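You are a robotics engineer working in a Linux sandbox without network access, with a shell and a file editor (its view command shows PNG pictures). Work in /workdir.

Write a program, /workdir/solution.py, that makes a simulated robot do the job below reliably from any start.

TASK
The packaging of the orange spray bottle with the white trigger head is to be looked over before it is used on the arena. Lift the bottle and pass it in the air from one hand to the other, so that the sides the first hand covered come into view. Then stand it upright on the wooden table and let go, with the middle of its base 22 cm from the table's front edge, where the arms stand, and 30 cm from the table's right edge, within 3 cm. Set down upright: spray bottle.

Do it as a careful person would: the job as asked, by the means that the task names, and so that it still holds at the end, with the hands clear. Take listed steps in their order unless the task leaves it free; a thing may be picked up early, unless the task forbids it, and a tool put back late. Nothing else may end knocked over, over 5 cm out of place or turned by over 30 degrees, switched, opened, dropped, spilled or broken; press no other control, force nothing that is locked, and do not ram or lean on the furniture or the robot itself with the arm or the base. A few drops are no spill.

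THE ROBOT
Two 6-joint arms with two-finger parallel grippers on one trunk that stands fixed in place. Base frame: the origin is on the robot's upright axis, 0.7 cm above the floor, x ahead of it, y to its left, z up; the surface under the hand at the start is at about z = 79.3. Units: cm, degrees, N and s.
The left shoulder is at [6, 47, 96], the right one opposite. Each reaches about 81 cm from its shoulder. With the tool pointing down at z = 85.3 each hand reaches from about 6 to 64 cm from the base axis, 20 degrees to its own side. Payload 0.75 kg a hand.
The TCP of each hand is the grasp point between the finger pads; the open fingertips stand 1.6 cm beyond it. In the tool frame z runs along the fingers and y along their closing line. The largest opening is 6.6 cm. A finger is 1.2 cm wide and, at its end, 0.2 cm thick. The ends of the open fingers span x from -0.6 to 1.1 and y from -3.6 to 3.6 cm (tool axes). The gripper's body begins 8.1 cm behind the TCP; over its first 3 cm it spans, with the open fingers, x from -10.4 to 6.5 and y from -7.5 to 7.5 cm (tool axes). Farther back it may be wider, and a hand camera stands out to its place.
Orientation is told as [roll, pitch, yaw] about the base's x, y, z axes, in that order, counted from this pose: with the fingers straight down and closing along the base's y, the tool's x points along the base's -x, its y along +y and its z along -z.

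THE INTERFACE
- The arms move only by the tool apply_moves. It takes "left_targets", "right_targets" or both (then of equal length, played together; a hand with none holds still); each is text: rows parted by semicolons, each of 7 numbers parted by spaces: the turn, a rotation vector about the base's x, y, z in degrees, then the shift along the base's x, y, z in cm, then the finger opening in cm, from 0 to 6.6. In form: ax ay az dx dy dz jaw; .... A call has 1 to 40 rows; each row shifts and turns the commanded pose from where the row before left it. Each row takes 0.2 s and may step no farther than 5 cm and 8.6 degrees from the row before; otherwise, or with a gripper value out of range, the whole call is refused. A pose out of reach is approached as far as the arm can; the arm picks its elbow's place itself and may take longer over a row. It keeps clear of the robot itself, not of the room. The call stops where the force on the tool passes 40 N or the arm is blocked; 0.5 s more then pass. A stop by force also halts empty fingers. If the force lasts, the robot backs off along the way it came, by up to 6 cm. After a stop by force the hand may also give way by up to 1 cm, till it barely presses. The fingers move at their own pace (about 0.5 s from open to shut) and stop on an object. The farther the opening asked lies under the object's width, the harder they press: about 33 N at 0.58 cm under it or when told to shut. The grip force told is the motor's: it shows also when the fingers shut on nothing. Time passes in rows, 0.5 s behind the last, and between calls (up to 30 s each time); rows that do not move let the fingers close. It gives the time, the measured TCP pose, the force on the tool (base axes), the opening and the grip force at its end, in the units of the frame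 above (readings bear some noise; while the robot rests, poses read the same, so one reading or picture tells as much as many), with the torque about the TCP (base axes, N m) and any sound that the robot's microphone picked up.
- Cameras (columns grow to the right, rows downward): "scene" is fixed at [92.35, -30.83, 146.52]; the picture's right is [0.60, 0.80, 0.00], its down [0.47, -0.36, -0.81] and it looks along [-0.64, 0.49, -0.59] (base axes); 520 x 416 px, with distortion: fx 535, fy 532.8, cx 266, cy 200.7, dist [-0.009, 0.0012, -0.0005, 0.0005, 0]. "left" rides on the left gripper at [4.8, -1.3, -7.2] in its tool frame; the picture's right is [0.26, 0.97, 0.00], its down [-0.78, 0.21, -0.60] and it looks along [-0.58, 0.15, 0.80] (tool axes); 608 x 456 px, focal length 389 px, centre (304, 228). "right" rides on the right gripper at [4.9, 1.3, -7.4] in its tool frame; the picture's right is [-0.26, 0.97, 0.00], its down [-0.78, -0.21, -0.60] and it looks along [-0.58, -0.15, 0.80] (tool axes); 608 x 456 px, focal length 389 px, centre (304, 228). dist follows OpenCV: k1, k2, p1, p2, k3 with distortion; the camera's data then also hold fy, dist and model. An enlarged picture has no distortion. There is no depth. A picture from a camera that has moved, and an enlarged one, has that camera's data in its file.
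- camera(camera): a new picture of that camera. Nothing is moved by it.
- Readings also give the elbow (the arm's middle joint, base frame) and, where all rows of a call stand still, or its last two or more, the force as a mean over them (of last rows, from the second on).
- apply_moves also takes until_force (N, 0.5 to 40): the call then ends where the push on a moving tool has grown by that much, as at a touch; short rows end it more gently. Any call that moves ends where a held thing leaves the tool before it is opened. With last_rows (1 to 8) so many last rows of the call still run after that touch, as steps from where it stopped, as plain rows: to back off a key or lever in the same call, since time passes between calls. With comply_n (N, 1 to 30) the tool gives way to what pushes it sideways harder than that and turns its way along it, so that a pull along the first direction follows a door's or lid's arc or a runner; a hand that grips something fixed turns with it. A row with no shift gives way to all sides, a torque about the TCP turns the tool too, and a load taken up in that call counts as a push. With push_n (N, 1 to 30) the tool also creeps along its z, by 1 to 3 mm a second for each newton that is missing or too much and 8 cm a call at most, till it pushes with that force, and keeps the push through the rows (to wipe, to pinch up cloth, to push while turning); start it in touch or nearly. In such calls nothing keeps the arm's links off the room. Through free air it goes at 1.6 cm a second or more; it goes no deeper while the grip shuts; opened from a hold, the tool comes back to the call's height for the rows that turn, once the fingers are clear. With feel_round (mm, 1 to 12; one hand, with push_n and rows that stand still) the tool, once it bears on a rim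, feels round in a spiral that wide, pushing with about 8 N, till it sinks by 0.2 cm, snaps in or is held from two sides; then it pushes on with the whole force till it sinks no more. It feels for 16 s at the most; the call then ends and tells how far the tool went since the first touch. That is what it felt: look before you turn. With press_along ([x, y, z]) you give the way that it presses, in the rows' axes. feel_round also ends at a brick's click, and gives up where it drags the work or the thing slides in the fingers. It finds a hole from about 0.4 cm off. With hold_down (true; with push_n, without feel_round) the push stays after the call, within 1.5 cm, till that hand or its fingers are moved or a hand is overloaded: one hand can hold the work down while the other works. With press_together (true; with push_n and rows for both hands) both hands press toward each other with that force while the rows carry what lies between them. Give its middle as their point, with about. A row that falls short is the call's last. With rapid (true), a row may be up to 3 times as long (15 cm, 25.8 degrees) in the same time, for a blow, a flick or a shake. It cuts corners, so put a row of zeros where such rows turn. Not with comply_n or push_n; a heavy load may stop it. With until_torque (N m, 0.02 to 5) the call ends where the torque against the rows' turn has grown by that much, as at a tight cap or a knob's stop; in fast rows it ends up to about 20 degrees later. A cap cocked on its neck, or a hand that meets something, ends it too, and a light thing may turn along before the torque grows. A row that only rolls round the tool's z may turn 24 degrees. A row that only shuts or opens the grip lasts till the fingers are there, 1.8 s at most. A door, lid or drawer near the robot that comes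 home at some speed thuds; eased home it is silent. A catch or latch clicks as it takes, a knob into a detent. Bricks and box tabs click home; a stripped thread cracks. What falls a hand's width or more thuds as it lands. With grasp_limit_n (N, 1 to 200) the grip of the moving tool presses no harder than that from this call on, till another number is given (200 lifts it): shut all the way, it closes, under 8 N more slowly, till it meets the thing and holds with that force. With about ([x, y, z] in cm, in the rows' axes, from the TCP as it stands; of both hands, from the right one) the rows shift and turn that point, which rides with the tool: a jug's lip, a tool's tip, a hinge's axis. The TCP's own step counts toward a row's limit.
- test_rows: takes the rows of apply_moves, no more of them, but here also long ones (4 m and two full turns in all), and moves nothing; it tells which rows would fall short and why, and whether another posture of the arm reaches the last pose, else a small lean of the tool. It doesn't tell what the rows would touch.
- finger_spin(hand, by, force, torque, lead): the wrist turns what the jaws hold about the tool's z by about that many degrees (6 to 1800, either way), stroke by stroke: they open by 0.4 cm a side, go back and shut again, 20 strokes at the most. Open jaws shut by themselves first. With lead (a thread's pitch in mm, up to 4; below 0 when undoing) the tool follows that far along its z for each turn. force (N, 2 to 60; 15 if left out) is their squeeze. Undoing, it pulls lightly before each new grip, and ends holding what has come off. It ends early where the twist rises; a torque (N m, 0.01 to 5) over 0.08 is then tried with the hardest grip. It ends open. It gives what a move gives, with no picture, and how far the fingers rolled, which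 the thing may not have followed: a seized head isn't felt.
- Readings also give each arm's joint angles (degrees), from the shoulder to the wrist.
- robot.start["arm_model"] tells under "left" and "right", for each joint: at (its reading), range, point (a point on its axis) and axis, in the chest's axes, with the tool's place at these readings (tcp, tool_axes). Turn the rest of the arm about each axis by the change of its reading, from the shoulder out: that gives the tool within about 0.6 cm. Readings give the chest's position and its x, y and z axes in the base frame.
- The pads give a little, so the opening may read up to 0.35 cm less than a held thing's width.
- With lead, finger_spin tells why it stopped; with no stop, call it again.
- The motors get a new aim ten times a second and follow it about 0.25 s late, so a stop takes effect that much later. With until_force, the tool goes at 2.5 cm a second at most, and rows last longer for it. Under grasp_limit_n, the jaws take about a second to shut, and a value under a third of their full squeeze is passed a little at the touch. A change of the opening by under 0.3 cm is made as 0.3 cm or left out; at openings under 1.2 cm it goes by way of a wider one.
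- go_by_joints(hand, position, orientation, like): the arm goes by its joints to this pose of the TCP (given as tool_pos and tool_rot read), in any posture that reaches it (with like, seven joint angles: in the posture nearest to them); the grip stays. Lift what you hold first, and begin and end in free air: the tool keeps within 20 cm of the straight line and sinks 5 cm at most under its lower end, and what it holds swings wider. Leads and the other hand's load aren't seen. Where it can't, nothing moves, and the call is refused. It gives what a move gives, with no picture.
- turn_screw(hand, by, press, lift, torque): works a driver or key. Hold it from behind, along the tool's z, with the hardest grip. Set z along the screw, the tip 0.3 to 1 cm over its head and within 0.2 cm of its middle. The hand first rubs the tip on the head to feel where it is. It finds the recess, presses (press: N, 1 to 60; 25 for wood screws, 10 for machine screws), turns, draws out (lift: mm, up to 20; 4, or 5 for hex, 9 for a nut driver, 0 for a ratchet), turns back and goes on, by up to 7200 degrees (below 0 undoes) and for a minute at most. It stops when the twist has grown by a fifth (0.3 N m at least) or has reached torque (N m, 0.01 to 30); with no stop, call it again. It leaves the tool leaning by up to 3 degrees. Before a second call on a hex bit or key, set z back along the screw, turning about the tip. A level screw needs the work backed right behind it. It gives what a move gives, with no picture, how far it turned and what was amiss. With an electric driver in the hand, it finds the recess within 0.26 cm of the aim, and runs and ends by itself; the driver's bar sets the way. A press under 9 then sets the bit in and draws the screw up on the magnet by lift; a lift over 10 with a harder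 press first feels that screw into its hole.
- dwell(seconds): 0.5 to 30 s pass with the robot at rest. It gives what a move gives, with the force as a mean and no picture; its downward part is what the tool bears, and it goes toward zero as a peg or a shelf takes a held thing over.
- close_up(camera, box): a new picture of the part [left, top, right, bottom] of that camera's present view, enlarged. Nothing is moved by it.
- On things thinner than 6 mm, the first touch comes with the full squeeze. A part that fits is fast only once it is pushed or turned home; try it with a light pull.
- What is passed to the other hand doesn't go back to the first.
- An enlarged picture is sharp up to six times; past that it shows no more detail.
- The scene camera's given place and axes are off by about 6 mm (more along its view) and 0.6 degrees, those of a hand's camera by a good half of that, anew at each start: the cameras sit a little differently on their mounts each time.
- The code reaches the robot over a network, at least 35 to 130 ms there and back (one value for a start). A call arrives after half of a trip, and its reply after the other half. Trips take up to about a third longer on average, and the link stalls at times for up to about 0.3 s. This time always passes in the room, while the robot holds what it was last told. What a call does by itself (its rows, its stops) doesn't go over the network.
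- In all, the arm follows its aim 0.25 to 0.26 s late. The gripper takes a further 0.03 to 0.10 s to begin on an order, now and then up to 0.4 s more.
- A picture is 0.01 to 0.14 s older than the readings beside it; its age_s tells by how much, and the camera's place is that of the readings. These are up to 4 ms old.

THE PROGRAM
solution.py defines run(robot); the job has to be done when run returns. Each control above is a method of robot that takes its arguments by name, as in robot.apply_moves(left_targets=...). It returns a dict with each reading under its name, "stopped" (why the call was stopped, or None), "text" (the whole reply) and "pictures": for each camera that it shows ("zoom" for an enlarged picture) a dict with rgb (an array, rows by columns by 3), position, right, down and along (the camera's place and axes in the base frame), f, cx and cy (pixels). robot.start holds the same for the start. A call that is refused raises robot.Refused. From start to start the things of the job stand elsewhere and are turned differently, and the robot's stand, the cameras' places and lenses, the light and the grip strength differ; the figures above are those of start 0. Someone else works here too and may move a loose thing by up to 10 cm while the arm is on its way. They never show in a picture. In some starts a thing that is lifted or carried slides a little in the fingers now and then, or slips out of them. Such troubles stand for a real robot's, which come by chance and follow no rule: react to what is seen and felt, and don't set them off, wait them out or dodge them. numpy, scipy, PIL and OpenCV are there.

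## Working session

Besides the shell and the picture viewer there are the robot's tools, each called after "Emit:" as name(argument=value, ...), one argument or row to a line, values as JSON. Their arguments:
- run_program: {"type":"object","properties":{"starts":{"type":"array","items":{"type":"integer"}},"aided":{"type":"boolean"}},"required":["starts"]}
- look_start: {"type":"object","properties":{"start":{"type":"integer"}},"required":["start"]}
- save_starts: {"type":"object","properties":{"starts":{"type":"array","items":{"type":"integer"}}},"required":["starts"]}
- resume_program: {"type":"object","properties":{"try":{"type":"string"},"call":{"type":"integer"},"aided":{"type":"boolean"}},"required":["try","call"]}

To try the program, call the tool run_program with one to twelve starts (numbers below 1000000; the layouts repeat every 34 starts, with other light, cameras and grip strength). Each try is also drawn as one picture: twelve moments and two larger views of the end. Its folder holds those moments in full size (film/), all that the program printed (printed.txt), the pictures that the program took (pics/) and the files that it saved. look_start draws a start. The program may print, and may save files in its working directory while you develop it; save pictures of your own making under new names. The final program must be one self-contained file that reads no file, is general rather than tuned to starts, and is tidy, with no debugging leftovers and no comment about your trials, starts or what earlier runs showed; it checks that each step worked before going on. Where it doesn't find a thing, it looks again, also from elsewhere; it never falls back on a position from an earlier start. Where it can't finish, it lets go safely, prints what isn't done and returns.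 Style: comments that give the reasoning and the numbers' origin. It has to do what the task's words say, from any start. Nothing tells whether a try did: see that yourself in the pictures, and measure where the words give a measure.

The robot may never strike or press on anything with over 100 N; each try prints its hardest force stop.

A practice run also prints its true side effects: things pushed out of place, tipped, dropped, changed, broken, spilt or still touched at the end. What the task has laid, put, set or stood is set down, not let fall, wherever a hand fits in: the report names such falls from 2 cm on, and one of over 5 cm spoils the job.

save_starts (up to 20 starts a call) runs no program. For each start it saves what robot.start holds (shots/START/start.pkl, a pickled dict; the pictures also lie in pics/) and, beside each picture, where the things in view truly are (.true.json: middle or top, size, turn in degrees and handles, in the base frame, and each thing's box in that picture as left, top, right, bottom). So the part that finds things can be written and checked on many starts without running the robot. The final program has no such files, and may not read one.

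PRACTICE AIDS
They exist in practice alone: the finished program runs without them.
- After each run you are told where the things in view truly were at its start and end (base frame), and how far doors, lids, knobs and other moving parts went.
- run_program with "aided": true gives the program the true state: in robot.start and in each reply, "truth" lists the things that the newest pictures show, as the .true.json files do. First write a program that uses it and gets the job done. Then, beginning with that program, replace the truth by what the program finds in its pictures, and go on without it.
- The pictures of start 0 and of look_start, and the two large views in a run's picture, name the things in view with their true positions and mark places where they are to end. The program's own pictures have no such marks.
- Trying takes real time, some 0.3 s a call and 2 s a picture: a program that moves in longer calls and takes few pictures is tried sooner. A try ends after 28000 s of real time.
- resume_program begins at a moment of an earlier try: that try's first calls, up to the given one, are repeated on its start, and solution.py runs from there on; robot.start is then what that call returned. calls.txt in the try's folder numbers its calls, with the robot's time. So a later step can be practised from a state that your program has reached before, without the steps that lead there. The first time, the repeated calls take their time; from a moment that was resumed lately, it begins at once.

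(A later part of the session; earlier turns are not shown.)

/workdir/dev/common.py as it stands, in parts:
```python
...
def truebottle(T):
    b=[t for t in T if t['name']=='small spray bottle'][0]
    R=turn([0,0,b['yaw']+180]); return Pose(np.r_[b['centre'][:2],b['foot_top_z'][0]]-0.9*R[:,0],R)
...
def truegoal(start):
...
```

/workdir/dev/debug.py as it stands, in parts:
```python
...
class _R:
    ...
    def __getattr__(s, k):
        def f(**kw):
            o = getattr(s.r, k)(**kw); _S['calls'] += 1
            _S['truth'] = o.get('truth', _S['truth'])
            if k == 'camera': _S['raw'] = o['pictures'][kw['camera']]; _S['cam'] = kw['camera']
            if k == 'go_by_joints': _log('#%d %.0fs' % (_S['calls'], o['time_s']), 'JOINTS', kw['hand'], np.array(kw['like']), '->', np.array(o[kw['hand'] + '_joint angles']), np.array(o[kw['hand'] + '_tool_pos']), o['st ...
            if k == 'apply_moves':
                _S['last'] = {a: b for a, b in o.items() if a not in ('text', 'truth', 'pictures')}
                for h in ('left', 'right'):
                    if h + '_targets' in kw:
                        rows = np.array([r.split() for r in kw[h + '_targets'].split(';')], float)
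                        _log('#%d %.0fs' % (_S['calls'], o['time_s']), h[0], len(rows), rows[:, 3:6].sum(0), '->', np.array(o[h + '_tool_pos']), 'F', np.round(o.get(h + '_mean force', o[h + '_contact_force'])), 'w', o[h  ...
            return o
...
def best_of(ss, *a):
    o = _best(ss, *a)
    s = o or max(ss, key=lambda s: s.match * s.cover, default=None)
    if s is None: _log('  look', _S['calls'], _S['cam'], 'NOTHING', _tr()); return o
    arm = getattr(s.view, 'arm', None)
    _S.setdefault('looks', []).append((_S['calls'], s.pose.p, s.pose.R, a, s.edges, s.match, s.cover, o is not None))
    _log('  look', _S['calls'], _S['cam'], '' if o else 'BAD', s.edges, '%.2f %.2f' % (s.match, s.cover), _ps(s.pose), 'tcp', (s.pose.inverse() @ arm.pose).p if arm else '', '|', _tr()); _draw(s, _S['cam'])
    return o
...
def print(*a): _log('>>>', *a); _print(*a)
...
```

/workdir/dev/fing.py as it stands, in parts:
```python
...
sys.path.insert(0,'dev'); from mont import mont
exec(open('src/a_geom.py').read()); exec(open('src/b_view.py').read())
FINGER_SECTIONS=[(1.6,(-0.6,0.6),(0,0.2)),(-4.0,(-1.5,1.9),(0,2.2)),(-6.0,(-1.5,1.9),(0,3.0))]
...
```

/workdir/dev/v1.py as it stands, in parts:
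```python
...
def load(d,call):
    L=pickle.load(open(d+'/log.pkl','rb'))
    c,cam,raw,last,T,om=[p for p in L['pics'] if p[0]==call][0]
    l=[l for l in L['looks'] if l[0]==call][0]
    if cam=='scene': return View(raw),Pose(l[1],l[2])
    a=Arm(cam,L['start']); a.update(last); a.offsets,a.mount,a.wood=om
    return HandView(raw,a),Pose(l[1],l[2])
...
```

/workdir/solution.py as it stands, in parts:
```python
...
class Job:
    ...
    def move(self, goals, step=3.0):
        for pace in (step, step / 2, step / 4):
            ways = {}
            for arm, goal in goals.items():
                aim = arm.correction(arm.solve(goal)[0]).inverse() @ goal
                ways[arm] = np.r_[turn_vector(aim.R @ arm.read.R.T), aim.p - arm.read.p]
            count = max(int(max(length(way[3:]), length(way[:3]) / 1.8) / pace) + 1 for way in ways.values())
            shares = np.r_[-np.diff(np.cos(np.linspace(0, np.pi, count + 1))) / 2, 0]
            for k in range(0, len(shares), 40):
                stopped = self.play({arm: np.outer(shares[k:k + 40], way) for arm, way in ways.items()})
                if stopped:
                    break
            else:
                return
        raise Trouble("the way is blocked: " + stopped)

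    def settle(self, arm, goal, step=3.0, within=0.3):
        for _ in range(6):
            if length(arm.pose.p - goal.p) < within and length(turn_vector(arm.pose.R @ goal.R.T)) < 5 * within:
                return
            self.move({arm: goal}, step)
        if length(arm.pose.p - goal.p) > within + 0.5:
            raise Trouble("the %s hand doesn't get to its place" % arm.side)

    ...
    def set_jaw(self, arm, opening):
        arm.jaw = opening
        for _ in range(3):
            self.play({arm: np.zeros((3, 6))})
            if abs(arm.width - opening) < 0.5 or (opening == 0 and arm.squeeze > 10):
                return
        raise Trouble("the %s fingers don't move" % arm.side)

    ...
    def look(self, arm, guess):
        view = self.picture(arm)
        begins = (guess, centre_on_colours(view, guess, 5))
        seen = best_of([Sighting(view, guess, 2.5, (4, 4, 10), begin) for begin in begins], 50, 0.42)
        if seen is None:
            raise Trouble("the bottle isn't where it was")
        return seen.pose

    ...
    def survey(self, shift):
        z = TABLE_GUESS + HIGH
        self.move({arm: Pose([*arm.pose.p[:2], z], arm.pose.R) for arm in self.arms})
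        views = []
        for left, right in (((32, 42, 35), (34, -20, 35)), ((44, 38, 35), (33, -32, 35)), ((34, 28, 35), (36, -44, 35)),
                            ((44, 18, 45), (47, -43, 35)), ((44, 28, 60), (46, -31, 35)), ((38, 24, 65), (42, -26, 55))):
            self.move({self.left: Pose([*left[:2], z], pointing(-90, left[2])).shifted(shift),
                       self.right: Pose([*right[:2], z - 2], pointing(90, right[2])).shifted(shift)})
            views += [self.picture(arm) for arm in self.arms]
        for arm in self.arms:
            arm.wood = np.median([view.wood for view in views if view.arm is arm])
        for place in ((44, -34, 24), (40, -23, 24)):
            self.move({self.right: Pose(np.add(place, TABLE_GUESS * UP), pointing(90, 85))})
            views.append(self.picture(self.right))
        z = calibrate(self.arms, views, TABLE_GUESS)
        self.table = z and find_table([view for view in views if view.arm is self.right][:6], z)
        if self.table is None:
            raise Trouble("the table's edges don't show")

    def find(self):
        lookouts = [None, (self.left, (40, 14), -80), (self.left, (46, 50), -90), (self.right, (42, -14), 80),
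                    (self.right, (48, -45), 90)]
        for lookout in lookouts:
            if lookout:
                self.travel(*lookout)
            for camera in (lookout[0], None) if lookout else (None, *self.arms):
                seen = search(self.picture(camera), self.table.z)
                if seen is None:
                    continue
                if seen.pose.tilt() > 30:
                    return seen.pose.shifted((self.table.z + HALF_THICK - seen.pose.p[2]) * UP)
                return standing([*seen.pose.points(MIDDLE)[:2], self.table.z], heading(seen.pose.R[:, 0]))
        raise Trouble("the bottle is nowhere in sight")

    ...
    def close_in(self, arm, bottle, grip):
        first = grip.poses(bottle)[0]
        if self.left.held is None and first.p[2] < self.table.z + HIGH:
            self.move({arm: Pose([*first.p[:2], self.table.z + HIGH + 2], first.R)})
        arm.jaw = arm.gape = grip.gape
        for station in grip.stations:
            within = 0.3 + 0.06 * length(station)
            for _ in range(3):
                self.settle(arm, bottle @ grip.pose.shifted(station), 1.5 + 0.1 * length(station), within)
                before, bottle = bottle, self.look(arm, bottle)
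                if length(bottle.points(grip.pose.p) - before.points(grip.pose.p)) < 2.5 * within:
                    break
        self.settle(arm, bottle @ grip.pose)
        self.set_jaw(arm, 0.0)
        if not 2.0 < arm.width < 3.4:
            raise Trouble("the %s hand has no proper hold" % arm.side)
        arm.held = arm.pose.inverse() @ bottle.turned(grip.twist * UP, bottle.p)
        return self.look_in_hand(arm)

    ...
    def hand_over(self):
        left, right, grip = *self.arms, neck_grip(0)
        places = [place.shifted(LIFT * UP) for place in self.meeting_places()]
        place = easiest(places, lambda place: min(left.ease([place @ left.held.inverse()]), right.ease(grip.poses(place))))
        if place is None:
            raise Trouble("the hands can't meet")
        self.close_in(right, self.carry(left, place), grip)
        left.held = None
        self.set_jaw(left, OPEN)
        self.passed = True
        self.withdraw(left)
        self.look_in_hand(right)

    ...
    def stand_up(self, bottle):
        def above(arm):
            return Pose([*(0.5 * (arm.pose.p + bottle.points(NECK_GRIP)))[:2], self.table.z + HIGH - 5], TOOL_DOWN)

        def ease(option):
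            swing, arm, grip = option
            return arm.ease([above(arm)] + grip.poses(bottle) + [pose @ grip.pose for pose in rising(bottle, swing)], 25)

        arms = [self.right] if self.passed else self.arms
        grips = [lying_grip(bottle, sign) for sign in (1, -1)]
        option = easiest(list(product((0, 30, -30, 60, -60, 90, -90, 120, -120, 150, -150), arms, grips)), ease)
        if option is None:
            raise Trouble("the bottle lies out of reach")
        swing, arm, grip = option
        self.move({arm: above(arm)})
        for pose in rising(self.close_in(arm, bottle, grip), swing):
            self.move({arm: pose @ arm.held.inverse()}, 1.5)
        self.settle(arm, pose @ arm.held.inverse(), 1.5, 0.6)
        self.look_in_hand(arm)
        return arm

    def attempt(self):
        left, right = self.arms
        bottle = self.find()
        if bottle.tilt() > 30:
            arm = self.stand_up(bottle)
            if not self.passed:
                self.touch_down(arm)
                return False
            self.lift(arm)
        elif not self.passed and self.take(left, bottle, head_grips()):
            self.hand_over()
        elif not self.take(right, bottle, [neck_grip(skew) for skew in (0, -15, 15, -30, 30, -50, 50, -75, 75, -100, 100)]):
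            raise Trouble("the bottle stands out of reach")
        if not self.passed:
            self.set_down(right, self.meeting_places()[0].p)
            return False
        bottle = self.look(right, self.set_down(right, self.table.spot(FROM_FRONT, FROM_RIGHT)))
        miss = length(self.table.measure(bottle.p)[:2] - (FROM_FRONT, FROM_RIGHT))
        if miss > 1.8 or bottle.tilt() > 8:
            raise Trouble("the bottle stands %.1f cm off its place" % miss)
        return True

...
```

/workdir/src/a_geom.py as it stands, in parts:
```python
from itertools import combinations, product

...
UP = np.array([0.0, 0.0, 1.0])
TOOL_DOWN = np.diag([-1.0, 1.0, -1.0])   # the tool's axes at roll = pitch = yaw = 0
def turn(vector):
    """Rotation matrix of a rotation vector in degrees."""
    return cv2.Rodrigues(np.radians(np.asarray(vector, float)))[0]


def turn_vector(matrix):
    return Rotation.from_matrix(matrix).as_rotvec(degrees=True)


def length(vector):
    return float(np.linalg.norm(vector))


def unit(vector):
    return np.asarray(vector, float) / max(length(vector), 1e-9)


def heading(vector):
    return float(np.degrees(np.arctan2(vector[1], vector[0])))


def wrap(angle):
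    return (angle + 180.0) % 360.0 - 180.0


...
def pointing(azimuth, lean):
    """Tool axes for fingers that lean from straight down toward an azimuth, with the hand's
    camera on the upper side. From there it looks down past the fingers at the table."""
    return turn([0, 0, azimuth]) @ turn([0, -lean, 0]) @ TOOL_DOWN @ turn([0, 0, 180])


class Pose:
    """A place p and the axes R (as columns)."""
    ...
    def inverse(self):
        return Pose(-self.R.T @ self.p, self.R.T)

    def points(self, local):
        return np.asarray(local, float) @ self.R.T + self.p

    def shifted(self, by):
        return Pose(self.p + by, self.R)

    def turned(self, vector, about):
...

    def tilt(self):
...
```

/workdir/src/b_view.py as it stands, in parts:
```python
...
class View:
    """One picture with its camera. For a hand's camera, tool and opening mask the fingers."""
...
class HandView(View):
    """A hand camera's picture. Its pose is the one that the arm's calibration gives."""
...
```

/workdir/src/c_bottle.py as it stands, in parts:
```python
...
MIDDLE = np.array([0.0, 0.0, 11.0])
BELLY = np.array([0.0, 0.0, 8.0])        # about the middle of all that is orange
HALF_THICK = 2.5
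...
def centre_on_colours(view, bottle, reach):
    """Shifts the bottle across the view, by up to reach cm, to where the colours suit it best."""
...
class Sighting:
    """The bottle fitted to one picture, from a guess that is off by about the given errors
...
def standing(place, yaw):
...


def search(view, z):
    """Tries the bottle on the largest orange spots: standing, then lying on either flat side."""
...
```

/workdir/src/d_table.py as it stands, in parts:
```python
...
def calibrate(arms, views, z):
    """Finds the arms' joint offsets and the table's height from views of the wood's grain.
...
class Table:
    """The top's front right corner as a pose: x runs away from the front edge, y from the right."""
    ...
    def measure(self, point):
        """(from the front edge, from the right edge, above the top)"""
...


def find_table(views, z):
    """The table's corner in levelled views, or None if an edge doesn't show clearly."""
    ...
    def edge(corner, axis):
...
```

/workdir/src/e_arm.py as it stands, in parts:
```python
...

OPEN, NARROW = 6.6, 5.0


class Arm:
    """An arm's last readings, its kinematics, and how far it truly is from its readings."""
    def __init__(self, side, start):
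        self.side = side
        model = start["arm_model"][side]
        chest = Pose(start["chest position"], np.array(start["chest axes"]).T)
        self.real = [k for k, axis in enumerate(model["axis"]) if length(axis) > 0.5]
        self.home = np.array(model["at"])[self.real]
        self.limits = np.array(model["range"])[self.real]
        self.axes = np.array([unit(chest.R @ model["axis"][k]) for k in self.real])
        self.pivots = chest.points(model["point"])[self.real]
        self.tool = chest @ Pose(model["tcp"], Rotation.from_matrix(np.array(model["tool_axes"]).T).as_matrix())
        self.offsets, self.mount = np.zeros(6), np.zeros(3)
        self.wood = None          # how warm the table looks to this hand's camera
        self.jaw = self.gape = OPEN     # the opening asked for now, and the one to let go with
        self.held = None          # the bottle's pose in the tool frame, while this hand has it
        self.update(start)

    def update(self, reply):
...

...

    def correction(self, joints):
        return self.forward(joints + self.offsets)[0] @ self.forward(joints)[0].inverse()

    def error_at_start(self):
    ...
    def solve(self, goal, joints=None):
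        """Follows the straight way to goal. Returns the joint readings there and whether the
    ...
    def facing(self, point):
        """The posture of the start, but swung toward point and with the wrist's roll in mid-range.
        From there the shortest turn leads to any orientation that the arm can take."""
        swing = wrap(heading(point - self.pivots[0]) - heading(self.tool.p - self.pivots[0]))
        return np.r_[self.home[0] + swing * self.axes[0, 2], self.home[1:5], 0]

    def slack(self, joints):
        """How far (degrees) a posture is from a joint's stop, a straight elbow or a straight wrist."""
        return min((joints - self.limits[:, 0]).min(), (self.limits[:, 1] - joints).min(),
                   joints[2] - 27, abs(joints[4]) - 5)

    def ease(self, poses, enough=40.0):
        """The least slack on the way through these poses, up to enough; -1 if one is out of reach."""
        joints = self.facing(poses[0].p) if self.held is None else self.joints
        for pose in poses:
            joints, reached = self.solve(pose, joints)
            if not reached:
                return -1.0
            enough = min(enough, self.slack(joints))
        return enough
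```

View /workdir/start0/pics/000_scene.png

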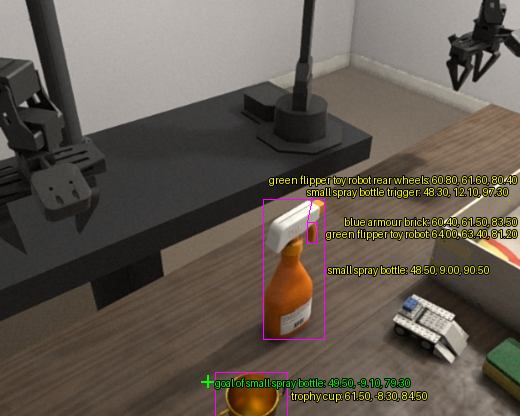

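```bash
cd /workdir && cp -r src src_bak15 && cat > src/f_grips.py <<'E'
# ---------------------------------------------------------------- the grips

# The first hand takes the head by its flat cheeks, right over the stem, so the bottle hangs upright.
HEAD_GRIP = np.array([0.2, 0.0, 20.3])
# The second takes the neck. That leaves cheeks and label in view, and the wider collar (from
# 16.4 cm up) can't slide through the fingers.
NECK_GRIP = np.array([0.0, 0.0, 14.85])


class Grip:
    """A tool pose in the bottle's frame, with the stations (offsets) on the way in, the opening
    to come in with, and the twist by which the closing fingers will turn the bottle."""

    def __init__(self, pose, stations, gape=OPEN, twist=0.0):
        self.pose, self.stations, self.gape, self.twist = pose, [*stations, np.zeros(3)], gape, twist

    def poses(self, bottle):
        return [bottle @ self.pose.shifted(station) for station in self.stations]


def head_grips():
    """Best first: leaning in over the nozzle, the hand leaves the bottle's back to the other one
    and its camera sees the whole bottle. Other leans and skews serve where that is hard to reach."""
    for azimuth, lean, skew in ((180, 65, 0), (180, 78, 0), (180, 50, 0), (180, 78, 10), (180, 78, 18),
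                                (180, 65, -15), (180, 25, 0), (180, 0, 0), (0, 0, 0)):
        # The way in is steep: at the last station the fingers are still 2 cm above the head.
        way_in = turn([0, 0, azimuth]) @ [-np.tan(np.radians(0.7 * (lean - 30))), 0, 1]
        yield Grip(Pose(HEAD_GRIP, pointing(azimuth + skew, lean)), (14 * way_in, 5.5 * way_in), twist=skew)


def neck_grip(skew):
    """Nearly level fingers pass under the head's tail: from behind, or from skew degrees aside."""
    R = turn([0, 0, skew])
    return Grip(Pose(NECK_GRIP + 0.2 * R[:, 0], pointing(skew, 85)), (R @ (-13, 0, 5), R @ (-6, 0, 1.5)),
                OPEN if abs(skew) < 45 else NARROW)


def lying_grips(bottle, shoulder, most_pitch):
    """Grips from above on a lying bottle's neck. Leaning away from the shoulder adds reach.
    The fingers may pitch along the neck, but a roll round it brings one tip nearer to the table:
    it is kept to 15 degrees, and the grip is made shallower by as much as the tip sinks."""
    down = unit(-bottle.R[2] * (1, 1, 0))
    away = unit((bottle.points(NECK_GRIP) - shoulder) * (1, 1, 0)) @ bottle.R
    for lean, sign in product((0, 25, 50), (1, -1)):
        pitch, roll = min(lean * away[2], most_pitch), np.clip(lean * away @ np.cross(UP, down), -15, 15)
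        R = (turn(roll * UP) @ turn(pitch * np.cross(down, UP))
             @ np.column_stack([sign * UP, np.cross(down, sign * UP), down]))
        yield Grip(Pose(NECK_GRIP - (0.3 + 0.03 * abs(roll)) * R[:, 2], R),
                   (R @ (7, 0, -16), R @ (2, 0, -6)), NARROW)


def tipped(bottle, rise, swing=0.0):
    """A lying bottle, raised and swung (degrees) about its heel, which stays on the table."""
    hinge = unit(np.cross(bottle.R[:, 2], UP))
    heel = bottle.p + 2.2 * np.cross(bottle.R[:, 2], hinge)      # the base's rounded rim
    return bottle.turned(rise * hinge, heel).turned(swing * UP, heel)


def rising(bottle, swing):
    """Poses that stand a lying bottle up: the head comes off the table, swings round, and rises."""
    steps = [(10, 0)] + [(20, angle) for angle in np.linspace(0, swing, abs(swing) // 20 + 1)]
    steps += [(rise, swing) for rise in np.linspace(20, bottle.tilt(), 6)[1:]]
    return [tipped(bottle, *step) for step in steps]


def easiest(options, ease, enough=40.0):
    """The first option whose ease is enough, else the easiest, or None if none can be done."""
    best, most = None, 3.0
    for option in options:
        value = ease(option)
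        if value >= enough:
            return option
        if value > most:
            best, most = option, value
    return best


E
cat > src/g_job.py <<'E'
# ---------------------------------------------------------------- the job

FROM_FRONT, FROM_RIGHT = 22.0, 30.0      # the place that the task names
GOOD_ENOUGH = 1.8        # the task allows 3 cm; the rest is left for the error in measuring
TABLE_GUESS = 80.0       # the given height of the top, good to 1.5 cm until it is measured
HIGH = 33.0              # from this height on, a leaning hand's body passes over the bottle (22.5 cm)
LIFT = 7.5               # the bottle is plainly in the air, also when the arm sags, and no higher
ROUNDS = 12              # each slip, fall or miss costs a round or two


class Trouble(Exception):
    """A step did not work out; the job then frees the hands and looks at things anew."""


class Job:
    """All poses here are true ones, as far as the calibration tells; move turns them into aims."""

    def __init__(self, robot):
        self.robot = robot
        self.left, self.right = self.arms = [Arm(side, robot.start) for side in ("left", "right")]
        self.table = None
        self.passed = False

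    # ---- moving

    def play(self, rows):
        """Plays rows (turn and shift) for each arm, checks the holds and tells why it stopped."""
        texts = {arm.side + "_targets": "; ".join(" ".join("%.4f" % x for x in (*row, arm.jaw)) for row in own)
                 for arm, own in rows.items()}
        reply = self.robot.apply_moves(**texts)
        for arm in self.arms:
            arm.update(reply)
        lost = [arm for arm in self.arms if arm.held is not None and arm.width < 1.5]   # the head has 2.4 cm
        for arm in lost:
            arm.held = None
        if lost:
            raise Trouble("the %s hand has lost the bottle" % lost[0].side)
        return reply["stopped"]

    def move(self, goals, step=3.0):
        """Straight to the goals, easing in and out, by about step cm a row. The joints' friction
        alone can trip the force stop, so after a stop it is tried twice more, each time slower."""
        for pace in (step, step / 2, step / 4):
            ways = {}
            for arm, goal in goals.items():
                aim = arm.correction(arm.solve(goal)[0]).inverse() @ goal
                ways[arm] = np.r_[turn_vector(aim.R @ arm.read.R.T), aim.p - arm.read.p]
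            # The middle rows are 1.57 times the mean: at most 4.7 cm and 8.5 degrees, as allowed.
            count = max(int(max(length(way[3:]), length(way[:3]) / 1.8) / pace) + 1 for way in ways.values())
            shares = np.r_[-np.diff(np.cos(np.linspace(0, np.pi, count + 1))) / 2, 0]
            for k in range(0, len(shares), 40):
                stopped = self.play({arm: np.outer(shares[k:k + 40], way) for arm, way in ways.items()})
                if stopped:
                    break
            else:
                return
        raise Trouble("the way is blocked: " + stopped)

    def settle(self, arm, goal, step=3.0, within=0.3):
        """The soft arm comes to rest short of its aim, so what is left is asked for again."""
        for _ in range(6):
            if length(arm.pose.p - goal.p) < within and length(turn_vector(arm.pose.R @ goal.R.T)) < 5 * within:
                return
            self.move({arm: goal}, step)
        if length(arm.pose.p - goal.p) > within + 0.5:
            raise Trouble("the %s hand doesn't get to its place" % arm.side)

    def travel(self, arm, place, R):
        """Takes an empty hand over a place, or as near as it reaches, high above all things."""
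        goal = Pose([*place[:2], self.table.z + HIGH + 2], R)
        for _ in range(6):
            posture, reached = arm.solve(goal, arm.facing(goal.p))
            if reached and arm.slack(posture) > 3:
                break
            goal = goal.shifted(3 * unit((arm.shoulder - goal.p) * (1, 1, 0)))
        # To a very different posture, the straight way may run into a joint's stop.
        if abs(posture - arm.joints).max() > 75:
            aim, like = arm.correction(posture).inverse() @ goal, np.zeros(7)
            like[arm.real] = posture
            angles = Rotation.from_matrix(aim.R @ TOOL_DOWN).as_euler("xyz", degrees=True)
            try:
                arm.update(self.robot.go_by_joints(hand=arm.side, position=aim.p.tolist(),
                                                   orientation=angles.tolist(), like=like.tolist()))
            except self.robot.Refused as refusal:
                print("Taking the straight way:", refusal)
        self.move({arm: goal})

    def park(self, arm):
        """Out of the other arm's way and of the scene camera's view, looking at the work."""
        self.travel(arm, (38, 36 * arm.sign), pointing(-90 * arm.sign, 65))

    def set_jaw(self, arm, opening):
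        arm.jaw = opening
        for _ in range(3):
            self.play({arm: np.zeros((3, 6))})
            if abs(arm.width - opening) < 0.5 or (opening == 0 and arm.squeeze > 10):
                return
        raise Trouble("the %s fingers don't move" % arm.side)

    def withdraw(self, arm):
        """Lets go, backs out slowly along the fingers till they are past the head, and rises."""
        arm.held = None
        if arm.jaw != arm.gape:
            self.set_jaw(arm, arm.gape)
        back, top = -arm.pose.R[:, 2], self.table.z + HIGH
        if arm.pose.p[2] < top - 2:
            self.move({arm: arm.pose.shifted(7 * back + 2 * UP)}, 1.5)
            height = max(top + 2, arm.pose.p[2] + 3)
            self.move({arm: Pose([*(arm.pose.p + 5 * back)[:2], height], arm.pose.R)})
        arm.jaw = arm.gape = OPEN

    # ---- looking

    def picture(self, arm=None):
        if arm is None:
            return View(self.robot.camera(camera="scene")["pictures"]["scene"])
        return HandView(self.robot.camera(camera=arm.side)["pictures"][arm.side], arm)

    def look(self, arm, guess):
        """The bottle's pose as this hand's camera sees it, within 5 cm of the guess."""
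        view = self.picture(arm)
        begins = (guess, centre_on_colours(view, guess, 5))
        seen = best_of([Sighting(view, guess, 2.5, (4, 4, 10), begin) for begin in begins], 50, 0.42)
        if seen is None:
            raise Trouble("the bottle isn't where it was")
        return seen.pose

    def look_in_hand(self, arm):
        """The held bottle's pose. It can slide along the pads and swing about their closing line,
        but hardly otherwise. If the picture is unclear, the hold is taken to be as it was."""
        view, tool = self.picture(arm), arm.pose
        guess = tool @ arm.held
        begins = [guess.turned(swing * tool.R[:, 1], tool.p).shifted(-slide * UP)
                  for slide in (0, 0.8, 1.6) for swing in (0, -8, 8)]
        seen = best_of([Sighting(view, guess, (1, 0.3, 1), (0.7, 5, 0.7), begin, tool.R)
                        for begin in begins], 20, 0.4)
        if seen is not None:
            arm.held = tool.inverse() @ seen.pose
        return tool @ arm.held

    def survey(self, shift):
        """Measures the arms' errors and the table. Each hand takes overlapping pictures of the
        wood (x, y, lean): the left on its way to the middle, the right round the table's corner.
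        At a lean of 35 degrees the camera looks straight down. The last ones are taken in the
        postures of the work, because the arms' errors depend on the posture."""
        z = TABLE_GUESS + HIGH
        self.move({arm: Pose([*arm.pose.p[:2], z], arm.pose.R) for arm in self.arms})
        views = []
        for left, right in (((32, 42, 35), (34, -20, 35)), ((44, 38, 35), (33, -32, 35)),
                            ((34, 28, 35), (36, -44, 35)), ((44, 18, 45), (47, -43, 35)),
                            ((44, 28, 60), (46, -31, 35)), ((38, 24, 65), (42, -26, 55))):
            self.move({self.left: Pose([*left[:2], z], pointing(-90, left[2])).shifted(shift),
                       self.right: Pose([*right[:2], z - 2], pointing(90, right[2])).shifted(shift)})
            views += [self.picture(arm) for arm in self.arms]
        for arm in self.arms:
            arm.wood = np.median([view.wood for view in views if view.arm is arm])
        corner_views = [view for view in views if view.arm is self.right]
        for place in ((44, -34, 24), (40, -23, 24)):
            self.move({self.right: Pose(np.add(place, TABLE_GUESS * UP), pointing(90, 85))})
            views.append(self.picture(self.right))
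        top = calibrate(self.arms, views, TABLE_GUESS)
        self.table = None if top is None else find_table(corner_views, top)
        if self.table is None:
            raise Trouble("the table's edges don't show")

    def find(self):
        """The bottle's rough pose, from the scene camera or else from the hands at other places."""
        lookouts = ((None, None, None), (self.left, (40, 14), -80), (self.left, (46, 50), -90),
                    (self.right, (42, -14), 80), (self.right, (48, -45), 90))
        for arm, place, azimuth in lookouts:
            if arm:
                self.travel(arm, place, pointing(azimuth, 65))
            for camera in (arm, None) if arm else (None, *self.arms):
                seen = search(self.picture(camera), self.table.z)
                if seen is None:
                    continue
                if seen.pose.tilt() > 30:
                    return seen.pose.shifted((self.table.z + HALF_THICK - seen.pose.p[2]) * UP)
                return standing([*seen.pose.points(MIDDLE)[:2], self.table.z], heading(seen.pose.R[:, 0]))
        raise Trouble("the bottle is nowhere in sight")

    # ---- the steps

    def close_in(self, arm, bottle, grip):
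        """Grips the bottle. The hand looks at each station and follows what it sees, more slowly
        and exactly the nearer it is, so a bottle that was moved meanwhile is noticed."""
        if self.left.held is None:
            first = grip.poses(bottle)[0]
            self.travel(arm, first.p, first.R)
        arm.jaw = arm.gape = grip.gape
        for station in grip.stations:
            within, step = 0.3 + 0.06 * length(station), min(1.5 + 0.1 * length(station), 3.0)
            for _ in range(3):
                self.settle(arm, bottle @ grip.pose.shifted(station), step, within)
                before, bottle = bottle, self.look(arm, bottle)
                if length(bottle.points(grip.pose.p) - before.points(grip.pose.p)) < 2.5 * within:
                    break
        self.settle(arm, bottle @ grip.pose)
        arm.held = arm.pose.inverse() @ bottle.turned(grip.twist * UP, bottle.p)
        self.passed &= arm is self.right         # once the left hand has it, the job begins anew
        self.set_jaw(arm, 0.0)
        if not 2.0 < arm.width < 3.4:            # head 2.4, neck 2.6, collar 3.2 cm
            arm.held = None
            raise Trouble("the %s hand has no proper hold" % arm.side)
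        return self.look_in_hand(arm)

    def take(self, arm, bottle):
        """Lifts the standing bottle. False if this arm has no grip from which it can carry on."""
        grips = list(head_grips())
        if arm is self.right:
            grips = [neck_grip(skew) for skew in (0, -15, 15, -30, 30, -50, 50, -75, 75, -100, 100)] + grips
        onward = [bottle.shifted(LIFT * UP)] + (self.meeting_places()[:1] if arm is self.left else [])
        grip = easiest(grips, lambda grip: arm.ease(grip.poses(bottle) + [pose @ grip.pose for pose in onward]),
                       40 if arm is self.left else 15)
        if grip is not None:
            self.close_in(arm, bottle, grip)
            self.settle(arm, arm.pose.shifted(LIFT * UP), 1.0, 1.5)
            self.look_in_hand(arm)
        return grip is not None

    def carry(self, arm, bottle):
        self.settle(arm, bottle @ arm.held.inverse(), 1.6, 0.6)
        return self.look_in_hand(arm)

    def in_front(self, from_front, y):
        """A spot on the table's free front strip, level with the base's y."""
        return self.table.spot(from_front, self.table.measure([40, y, 0])[1])

    def meeting_places(self):
        """Between the shoulders, with the nozzle to the left and the bottle's back to the right."""
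        return [standing(self.in_front(from_front, y) + LIFT * UP, yaw)
                for from_front in (17, 14) for y in (8, 4, 0) for yaw in (88, 80)]

    def hand_over(self):
        """The left hand lets go only when the right one's fingers have shut on the neck."""
        left, right, grip = *self.arms, neck_grip(0)
        place = easiest(self.meeting_places(), lambda place: min(left.ease([place @ left.held.inverse()]),
                                                                 right.ease(grip.poses(place))))
        if place is None:
            raise Trouble("the hands can't meet")
        self.close_in(right, self.carry(left, place), grip)
        left.held = None
        self.set_jaw(left, OPEN)
        self.passed = True
        self.withdraw(left)
        self.look_in_hand(right)

    def set_down(self, arm, place):
        """Stands the held bottle at place. The hand comes from the side, along the free strip."""
        hold = arm.held.inverse()
        offset = heading(hold.R[:, 2] + 0.1 * hold.R[:, 0])      # x decides for fingers straight down
        spots = [standing(place, -arm.sign * azimuth - offset) for azimuth in (85, 75, 65, 55, 40, 20)]
        spot = max(spots, key=lambda spot: min(arm.ease([spot @ hold]), 40))
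        for height in (5.0, 2.5):
            aim = spot.shifted(height * UP)
            for _ in range(3):                                   # again if it slid in the fingers
                bottle = self.carry(arm, aim)
                if length(bottle.p - aim.p) < 1.0 and bottle.tilt() < 3:
                    break
        return self.touch_down(arm)

    def touch_down(self, arm):
        """Lowers the bottle till the table bears it, and lets go. Friction hides the touch in the
        force reading, so it is told by the hand that is sent 0.5 cm down and sinks no more."""
        heights = [arm.pose.p[2]]

        def sunk(calls):
            return heights[-1 - calls] - heights[-1] if len(heights) > calls else np.inf

        for _ in range(40):
            self.play({arm: np.outer([0.25, 0.25, 0], [0, 0, 0, *-UP])})
            heights.append(arm.pose.p[2])
            # A sticking joint can hold up a few steps. Where no table is expected, it takes more.
            near = self.table.measure((arm.pose @ arm.held).p)[2] < 1.2
            if (near and sunk(3) < 0.3) or sunk(8) < 0.5:
                break
        bottle = self.look_in_hand(arm)
        self.play({arm: np.outer([0.6, 0.6], [0, 0, 0, *UP])})   # takes the press off, lifts nothing
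        self.withdraw(arm)
        return bottle

    def stand_up(self, arm, bottle):
        """Raises a fallen bottle over its heel, swung no more than the arm needs. False if it can't."""
        grips = [grip for grip in lying_grips(bottle, arm.shoulder, 0) if arm.ease(grip.poses(bottle)) > 3]
        ways = [(grip, rising(bottle, swing)) for swing in sorted(range(-180, 181, 30), key=abs) for grip in grips]
        way = easiest(ways, lambda way: arm.ease(way[0].poses(bottle) + [pose @ way[0].pose for pose in way[1]]), 18)
        if way is not None:
            self.guide(arm, bottle, *way)
        return way is not None

    def draw_near(self, arm, bottle):
        """Draws a fallen bottle toward where the arm can stand it up. False if out of reach."""
        grip = easiest(lying_grips(bottle, arm.shoulder, 50), lambda grip: arm.ease(grip.poses(bottle)), 25)
        pull = (self.in_front(14, 26 * arm.sign) - bottle.points(BELLY)) * (1, 1, 0)
        if grip is not None:
            raised = tipped(bottle, 12)
            self.guide(arm, bottle, grip, [raised, raised.shifted(min(length(pull), 20) * unit(pull))])
        return grip is not None

    def guide(self, arm, bottle, grip, poses):
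        """Grips a lying bottle, leads it through poses planned from its rough pose, and lets go."""
        found = self.close_in(arm, bottle, grip)
        swing = wrap(heading(found.R[:, 2]) - heading(bottle.R[:, 2]))
        shift = (found.p - bottle.p) * (1, 1, 0)
        goals = [pose.turned(swing * UP, bottle.p).shifted(shift) @ arm.held.inverse() for pose in poses]
        for goal in goals:
            self.move({arm: goal}, 1.5)
        self.settle(arm, goals[-1], 1.5, 0.6)
        self.look_in_hand(arm)
        self.touch_down(arm)

    def attempt(self):
        """Does what is next for the bottle as it is found. True once the job is done."""
        left, right = self.arms
        bottle = self.find()
        arms = (right, left) if self.passed else (left, right)
        if bottle.tilt() > 30:
            if not any(step(arm, bottle) for arm in arms for step in (self.stand_up, self.draw_near)):
                raise Trouble("the bottle lies out of reach")
            return False
        if not any(self.take(arm, bottle) for arm in arms):
            raise Trouble("the bottle stands out of reach")
        if left.held is not None:
            self.hand_over()
        if not self.passed:          # the right hand has only fetched it; clear stands it in the middle
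            return False
        bottle = self.look(right, self.set_down(right, self.table.spot(FROM_FRONT, FROM_RIGHT)))
        place = self.table.measure(bottle.p)[:2]
        print("The bottle stands %.1f cm from the front edge and %.1f cm from the right edge." % tuple(place))
        if length(place - (FROM_FRONT, FROM_RIGHT)) > GOOD_ENOUGH or bottle.tilt() > 8:
            raise Trouble("the bottle doesn't stand as it should")
        return True

    def clear(self):
        """Parks the empty hands; then a hand that still has the bottle stands it on the table."""
        for arm in sorted((self.right, self.left), key=lambda arm: arm.held is not None):
            if arm.held is None:
                self.withdraw(arm)
            else:
                try:
                    self.set_down(arm, self.table.spot(FROM_FRONT, FROM_RIGHT) if self.passed
                                  else self.in_front(17, 8))
                except Trouble:
                    if arm.held is None:
                        raise
                    self.touch_down(arm)
            self.park(arm)

    def run(self):
        done, troubles = False, []
        shifts = cycle(np.array([(0, 0, 0), (5, -6, 3), (-4, 5, 3)]))     # a new survey looks from elsewhere
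        # The last three rounds only free the hands. So do all after the fifth trouble of one kind.
        for count in range(ROUNDS + 3):
            over = done or count >= ROUNDS or any(troubles.count(kind) >= 5 for kind in troubles)
            try:
                if self.table is not None:
                    self.clear()
                if over:
                    break
                if self.table is None:
                    self.survey(next(shifts))
                done = self.attempt()
            except (Trouble, self.robot.Refused) as trouble:
                print("Trouble:", trouble)
                troubles.append(str(trouble))
        if done:
            print("Done: the bottle was passed from hand to hand and stands at its place.")
        elif self.passed:
            print("Not done: the bottle was passed from hand to hand, but doesn't stand at its place.")
        else:
            print("Not done: the bottle is neither passed from hand to hand nor stood at its place.")


def run(robot):
    Job(robot).run()
E
python3 - <<'E'
p='src/e_arm.py'; s=open(p).read()
s=s.replace('''OPEN, NARROW = 6.6, 5.0
''','''OPEN = 6.6
NARROW = 5.0     # from the side, a finger must pass between the neck (1.3 cm out) and the trigger (3.7)
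''')
s=s.replace("        self.side = side\n","        self.side, self.sign = side, 1 if side == \"left\" else -1\n")
s=s.replace('''        self.real = [k for k''','''        # Of the seven listed joints, one is a placeholder without an axis.
        self.real = [k for k''')
s=s.replace('''        self.tool = chest @ Pose(model["tcp"], Rotation.from_matrix(np.array(model["tool_axes"]).T).as_matrix())
''','''        self.shoulder = self.pivots[0]
        tool_axes = Rotation.from_matrix(np.array(model["tool_axes"]).T).as_matrix()
        self.tool = chest @ Pose(model["tcp"], tool_axes)
''')
s=s.replace("self.offsets, self.mount = np.zeros(6), np.zeros(3)\n","self.offsets, self.mount = np.zeros(6), np.zeros(3)      # of the joints and of the camera\n")
s=s.replace("heading(point - self.pivots[0]) - heading(self.tool.p - self.pivots[0])","heading(point - self.shoulder) - heading(self.tool.p - self.shoulder)")
a=s.index('    def slack')
s=s[:a]+'''    def slack(self, joints):
        """How far (degrees) a posture is from a joint's stop, a straight wrist or a stretched arm
        (elbow at about 27). Near those, the joints' friction reads as a great force on the tool."""
        return min((joints - self.limits[:, 0]).min(), (self.limits[:, 1] - joints).min(),
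                   joints[2] - 27, abs(joints[4]) - 5)

    def ease(self, poses):
        """The least slack on the way through these poses; -1 if one is out of reach. An empty hand
        can take any posture first; one with the bottle has to go on from where it is."""
        joints, least = self.facing(poses[0].p) if self.held is None else self.joints, np.inf
        for pose in poses:
            joints, reached = self.solve(pose, joints)
            if not reached:
                return -1.0
            least = min(least, self.slack(joints))
        return least


'''
s=s.replace('''    def correction(self, joints):
''','''    def correction(self, joints):
        """What turns a pose as it is read at these joint angles into the true one."""
''')
open(p,'w').write(s)
p='src/a_geom.py'; s=open(p).read()
s=s.replace("from itertools import combinations, product",'''"""Passes the orange spray bottle from the left hand to the right and stands it at its place.

1. Both hands take pictures of the table. The wood's grain in them tells the arms' errors and the
   top's height, and the front right corner tells where the bottle is to stand.
2. The bottle is found by fitting its shape to a picture.
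3. The left hand lifts it by the head. The right hand takes its neck in the air, and the left
   lets go and backs off, which uncovers the sides that it held.
4. The right hand lowers it till the table bears it, lets go and looks at where it stands.

After any trouble the hands are freed, the bottle is sought anew and the job goes on from there.
Units are cm and degrees.
"""
from itertools import combinations, cycle, product''')
open(p,'w').write(s)
E
cat > dev/r2.py <<'E'
# offline: which grip for standing bottles at any yaw
exec(open('dev/common.py').read())
st=pickle.load(open('shots/0/start.pkl','rb'))
class Rb: start=st
from multiprocessing import Pool
def f(a):
    base,h,fx=a; t=time.time(); J=Job(Rb); J.table=Table(Pose([fx,-39,79.5],np.eye(3)))
    b=standing([*base,79.5],h); out=[]
    for arm in J.arms:
        grips = list(head_grips())
        if arm is J.right: grips = [neck_grip(skew) for skew in (0, -15, 15, -30, 30, -50, 50, -75, 75, -100, 100)] + grips
        for onward in ([b.shifted(LIFT*UP)],[b.shifted(LIFT*UP)]+J.meeting_places()[:1])[:2 if arm is J.left else 1]:
            e=[min(40,arm.ease(g.poses(b)+[p@g.pose for p in onward])) for g in grips]; out.append((int(np.argmax(e)),round(max(e))))
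    return a,out
A=[(b,h,27) for b in ((36,13),(42,0),(55,10),(42,24)) for h in range(0,360,45)]
for r in Pool(8).map(f,A): print(*r)
E
python3 dev/r2.py
```

```text
((36, 13), 0, 27) [(7, 15), (0, -1), (6, 24)]
((36, 13), 45, 27) [(4, 23), (4, 23), (0, 27)]
((36, 13), 90, 27) [(0, 40), (0, 40), (5, 26)]
((36, 13), 135, 27) [(4, 33), (5, 12), (5, 26)]
((36, 13), 180, 27) [(0, 40), (0, 40), (9, 26)]
((36, 13), 225, 27) [(5, 18), (5, 18), (16, 27)]
((36, 13), 270, 27) [(7, 16), (0, -1), (12, 31)]
((36, 13), 315, 27) [(7, 17), (0, -1), (8, 22)]
((42, 0), 0, 27) [(0, -1), (0, -1), (8, 37)]
((42, 0), 45, 27) [(0, -1), (0, -1), (4, 37)]
((42, 0), 90, 27) [(0, 40), (0, 40), (1, 37)]
((42, 0), 135, 27) [(4, 32), (5, 5), (5, 34)]
((42, 0), 180, 27) [(5, 40), (0, -1), (15, 40)]
((42, 0), 225, 27) [(0, -1), (0, -1), (16, 24)]
((42, 0), 270, 27) [(0, -1), (0, -1), (11, 40)]
((42, 0), 315, 27) [(0, -1), (0, -1), (8, 37)]
((55, 10), 0, 27) [(0, -1), (0, -1), (4, 11)]
((55, 10), 45, 27) [(0, -1), (0, -1), (2, 12)]
((55, 10), 90, 27) [(4, 39), (4, 37), (3, 12)]
((55, 10), 135, 27) [(5, 24), (5, 24), (9, 13)]
((55, 10), 180, 27) [(0, 40), (0, -1), (9, 4)]
((55, 10), 225, 27) [(0, -1), (0, -1), (15, 13)]
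((55, 10), 270, 27) [(0, -1), (0, -1), (0, -1)]
((55, 10), 315, 27) [(0, -1), (0, -1), (8, 11)]
((42, 24), 0, 27) [(7, 19), (0, -1), (0, -1)]
((42, 24), 45, 27) [(7, 16), (6, 8), (0, -1)]
((42, 24), 90, 27) [(2, 40), (2, 40), (0, -1)]
((42, 24), 135, 27) [(5, 35), (5, 35), (0, -1)]
((42, 24), 180, 27) [(0, 40), (0, 40), (0, -1)]
((42, 24), 225, 27) [(5, 32), (5, 27), (0, -1)]
((42, 24), 270, 27) [(7, 17), (0, -1), (0, -1)]
((42, 24), 315, 27) [(7, 19), (0, -1), (0, -1)]
```

```bash
cd /workdir && cat > dev/r3.py <<'E'
exec(open('dev/common.py').read())
from multiprocessing import Pool
def f(s):
    class Rb: start=pickle.load(open(f'shots/{s}/start.pkl','rb'))
    T=json.load(open(f'shots/{s}/pics/000_scene.true.json'))['things']
    try: b=truebottle(T)
    except: return s,
    g,yaw=truegoal(s)
    if np.isnan(g[0]): return s,
    J=Job(Rb); R=turn([0,0,yaw]); J.table=Table(Pose(np.r_[g,b.p[2]]-R@[22,30,0],R)); L,Rr=J.arms
    grips=list(head_grips()); out=[]; M=J.meeting_places()
    for on in ([],[M[0]],[M[6]]):
        e=[min(40,L.ease(g.poses(b)+[p@g.pose for p in [b.shifted(LIFT*UP)]+on])) for g in grips]; k=int(np.argmax(e))
        hold=Pose([0,0,0],turn(-grips[k].twist*UP))@grips[k].pose
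        m=[min(40,L.ease(grips[k].poses(b)+[p@hold]),Rr.ease(neck_grip(0).poses(p))) for p in M]
        out.append((k,round(max(e)),int(np.argmax(m)),round(max(m))))
    return s,b.p[:2].round(),out
for r in Pool(8).map(f,range(34)): print(*r)
E
python3 dev/r3.py
```

```text
0 [49.  8.] [(0, 40, 10, 40), (0, 40, 10, 40), (0, 40, 10, 40)]
1 [53. 32.] [(4, 40, 10, 40), (4, 38, 10, 40), (3, 37, 4, 37)]
2 [51. 21.] [(3, 40, 2, 40), (3, 40, 2, 40), (3, 40, 2, 40)]
3 [51.  0.] [(3, 33, 0, 33), (3, 33, 0, 33), (3, 33, 0, 33)]
4 [36. 14.] [(0, 40, 4, 40), (0, 40, 4, 40), (0, 40, 4, 40)]
5 [50. 17.] [(3, 40, 10, 40), (3, 40, 10, 40), (3, 40, 10, 40)]
6 [44. -1.] [(3, 40, 4, 40), (3, 40, 4, 40), (3, 40, 4, 40)]
7 [51.  9.] [(0, 40, 10, 40), (0, 40, 10, 40), (0, 40, 10, 40)]
8 [35. 19.] [(0, 40, 4, 40), (0, 40, 4, 40), (0, 40, 4, 40)]
9 [52. 27.] [(4, 40, 4, 40), (3, 37, 2, 37), (3, 37, 2, 37)]
10 [42. 23.] [(2, 40, 2, 40), (2, 40, 2, 40), (2, 40, 2, 40)]
11 [34. 21.] [(0, 40, 4, 40), (0, 40, 4, 40), (0, 40, 4, 40)]
12 [57. 25.] [(4, 40, 10, 37), (4, 40, 10, 37), (3, 39, 10, 37)]
13 [55.  4.] [(3, 34, 8, 34), (3, 34, 8, 34), (3, 34, 8, 34)]
14 [45. 27.] [(4, 40, 4, 40), (3, 40, 4, 40), (3, 40, 4, 40)]
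15 [37. 13.] [(0, 40, 4, 40), (0, 40, 4, 40), (0, 40, 4, 40)]
16 [47. 12.] [(0, 40, 10, 40), (0, 40, 10, 40), (0, 40, 10, 40)]
17 [34. 19.] [(0, 40, 10, 40), (0, 40, 10, 40), (0, 40, 10, 40)]
18 [50. 18.] [(3, 40, 4, 40), (3, 40, 4, 40), (3, 40, 4, 40)]
19 [43.  7.] [(0, 40, 4, 40), (0, 40, 4, 40), (0, 40, 4, 40)]
20 [50. 18.] [(3, 40, 10, 40), (3, 40, 10, 40), (3, 40, 10, 40)]
21 [43.  7.] [(0, 40, 11, 40), (0, 40, 11, 40), (0, 40, 11, 40)]
22 [41.  9.] [(0, 40, 10, 40), (0, 40, 10, 40), (0, 40, 10, 40)]
23 [38. 12.] [(0, 40, 4, 40), (0, 40, 4, 40), (0, 40, 4, 40)]
24 [46.  7.] [(0, 40, 10, 40), (0, 40, 10, 40), (0, 40, 10, 40)]
25 [47. 16.] [(0, 40, 2, 40), (0, 40, 2, 40), (0, 40, 2, 40)]
26
27 [38. 17.] [(0, 40, 4, 40), (0, 40, 4, 40), (0, 40, 4, 40)]
28 [49. 31.] [(4, 40, 10, 40), (4, 38, 10, 40), (4, 36, 10, 40)]
29 [42. 19.] [(0, 40, 10, 40), (0, 40, 10, 40), (0, 40, 10, 40)]
30 [43.  2.] [(0, 40, 10, 40), (0, 40, 10, 40), (0, 40, 10, 40)]
31 [41. 10.] [(0, 40, 10, 40), (0, 40, 10, 40), (0, 40, 10, 40)]
32 [47.  1.] [(4, 38, 10, 40), (4, 38, 10, 40), (4, 37, 10, 40)]
33 [47. 22.] [(3, 40, 10, 40), (3, 40, 10, 40), (3, 40, 10, 40)]
```

```bash
cd /workdir && python3 - <<'E'
p='src/f_grips.py'; s=open(p).read()
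s=s.replace('''        return [bottle @ self.pose.shifted(station) for station in self.stations]
''','''        return [bottle @ self.pose.shifted(station) for station in self.stations]

    def course(self, bottle, onward):
        """The tool's poses on the way in, and while it takes the bottle through the poses onward."""
        return self.poses(bottle) + [pose.turned(-self.twist * UP, pose.p) @ self.pose for pose in onward]
''').replace('''    def poses(self, bottle):
        return [bottle @ self.pose.shifted(station) for station in self.stations]

    def course(self, bottle, onward):
        """The tool's poses on the way in, and while it takes the bottle through the poses onward."""
        return self.poses(bottle) + [pose.turned(-self.twist * UP, pose.p) @ self.pose for pose in onward]
''','''    def poses(self, bottle, onward=()):
        """The tool's poses on the way in, and as it takes the bottle through the poses onward."""
        return ([bottle @ self.pose.shifted(station) for station in self.stations]
                + [pose.turned(-self.twist * UP, pose.p) @ self.pose for pose in onward])
''')
open(p,'w').write(s)
p='src/g_job.py'; s=open(p).read()
a=s.index('    def take('); b=s.index('    def carry')
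s=s[:a]+'''    def take(self, arm, bottle, targets):
        """Lifts the standing bottle by a grip in which the arm can carry it to one of the targets.
        Returns the first such target, or None without having moved."""
        grips = list(head_grips())
        if arm is self.right:
            grips = [neck_grip(skew) for skew in (0, -15, 15, -30, 30, -50, 50, -75, 75, -100, 100)] + grips
        grips = [grip for grip in grips if arm.ease(grip.poses(bottle)) > 0]
        for target in targets:
            onward = [bottle.shifted(LIFT * UP), target.shifted(LIFT * UP)]
            grip = easiest(grips, lambda grip: arm.ease(grip.poses(bottle, onward)), 40 if arm is self.left else 20)
            if grip is not None:
                self.close_in(arm, bottle, grip)
                self.settle(arm, arm.pose.shifted(LIFT * UP), 1.0, 1.5)
                self.look_in_hand(arm)
                return target
        return None

'''+s[b:]
a=s.index('    def meeting_places'); b=s.index('        if place is None:')
s=s[:a]+'''    def hand_over(self):
        """The hands meet between the shoulders, with the nozzle to the left and the bottle's back
        to the right. The left hand lets go only when the right one has shut on the neck."""
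        left, right, grip = *self.arms, neck_grip(0)
        places = [standing(self.in_front(from_front, y) + LIFT * UP, yaw)
                  for from_front, y, yaw in product((17, 14), (8, 4, 0), (88, 80))]
        place = easiest(places, lambda place: min(left.ease([place @ left.held.inverse()]),
                                                  right.ease(grip.poses(place))))
'''+s[b:]
a=s.index('    def set_down'); b=s.index('        for height in (5.0')
s=s[:a]+'''    def spot_at(self, arm, place):
        """How the held bottle is best stood at place: with the hand at its side, on the free strip."""
        hold = arm.held.inverse()
        offset = heading(hold.R[:, 2] + 0.1 * hold.R[:, 0])      # x decides for fingers straight down
        spots = [standing(place, -arm.sign * azimuth - offset) for azimuth in (85, 75, 65, 55, 40, 20)]
        spot = easiest(spots, lambda spot: arm.ease([spot @ hold]))
        if spot is None:
            raise Trouble("the %s hand can't bring the bottle to its place" % arm.side)
        return spot

    def set_down(self, arm, spot):
'''+s[b:]
s=s.replace('''        ways = [(grip, rising(bottle, swing)) for swing in sorted(range(-180, 181, 30), key=abs) for grip in grips]
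        way = easiest(ways, lambda way: arm.ease(way[0].poses(bottle) + [pose @ way[0].pose for pose in way[1]]), 18)
''','''        swings = sorted(range(-180, 181, 30), key=abs)
        ways = [(grip, rising(bottle, swing)) for swing in swings for grip in grips]
        way = easiest(ways, lambda way: arm.ease(way[0].poses(bottle, way[1])), 18)
''')
a=s.index('    def attempt'); b=s.index('        place = self.table.measure(bottle.p)[:2]')
s=s[:a]+'''    def rearrange(self, bottle):
        """Brings a bottle that lies, or stands turned away or far off, nearer to a state from which
        the job can go on: upright before the left arm, with its nozzle to the left."""
        spots = [standing(self.in_front(14, y), yaw) for yaw in (88, 120, 55, 170, 10) for y in (10, 24)]
        for arm in self.arms[::-1] if self.passed else self.arms:
            if bottle.tilt() > FALLEN:
                if self.stand_up(arm, bottle) or self.draw_near(arm, bottle):
                    return
            else:
                spot = self.take(arm, bottle, spots)
                if spot is not None:
                    self.set_down(arm, spot)
                    return
        raise Trouble("the bottle is out of reach")

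    def attempt(self):
        """Does what is next for the bottle as it is found. True once the job is done."""
        left, right = self.arms
        bottle = self.find()
        upright = bottle.tilt() < FALLEN
        if upright and self.passed:
            self.take(right, bottle, [bottle])
        if upright and right.held is None and self.take(left, bottle, [standing(self.in_front(14, 8), 88)]):
            self.hand_over()
        if right.held is None:
            self.rearrange(bottle)
            return False
        bottle = self.set_down(right, self.spot_at(right, self.table.spot(FROM_FRONT, FROM_RIGHT)))
        bottle = self.look(right, bottle)
'''+s[b:]
s=s.replace('''                try:
                    self.set_down(arm, self.table.spot(FROM_FRONT, FROM_RIGHT) if self.passed
                                  else self.in_front(17, 8))
''','''                place = self.table.spot(FROM_FRONT, FROM_RIGHT) if self.passed else self.in_front(14, 8)
                try:
                    self.set_down(arm, self.spot_at(arm, place))
''')
s=s.replace("if seen.pose.tilt() > 30:","if seen.pose.tilt() > FALLEN:")
s=s.replace("ROUNDS = 12 ","FALLEN = 30.0            # the bottle tips over at half this tilt, so beyond it, it lies\nROUNDS = 12 ")
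open(p,'w').write(s)
p='src/f_grips.py'; s=open(p).read()
open(p,'w').write(s)
E
sed -i 's/onward = \[bottle.shifted(LIFT \* UP), target.shifted(LIFT \* UP)\]/onward = [bottle.shifted(LIFT * UP), target.shifted(LIFT * UP)]/' src/g_job.py; grep -n "twist" src/*.py
```

```text
src/f_grips.py:12:    to come in with, and the twist by which the closing fingers will turn the bottle."""
src/f_grips.py:14:    def __init__(self, pose, stations, gape=OPEN, twist=0.0):
src/f_grips.py:15:        self.pose, self.stations, self.gape, self.twist = pose, [*stations, np.zeros(3)], gape, twist
src/f_grips.py:20:                + [pose.turned(-self.twist * UP, pose.p) @ self.pose for pose in onward])
src/f_grips.py:30:        yield Grip(Pose(HEAD_GRIP, pointing(azimuth + skew, lean)), (14 * way_in, 5.5 * way_in), twist=skew)
src/g_job.py:200:        arm.held = arm.pose.inverse() @ bottle.turned(grip.twist * UP, bottle.p)
```

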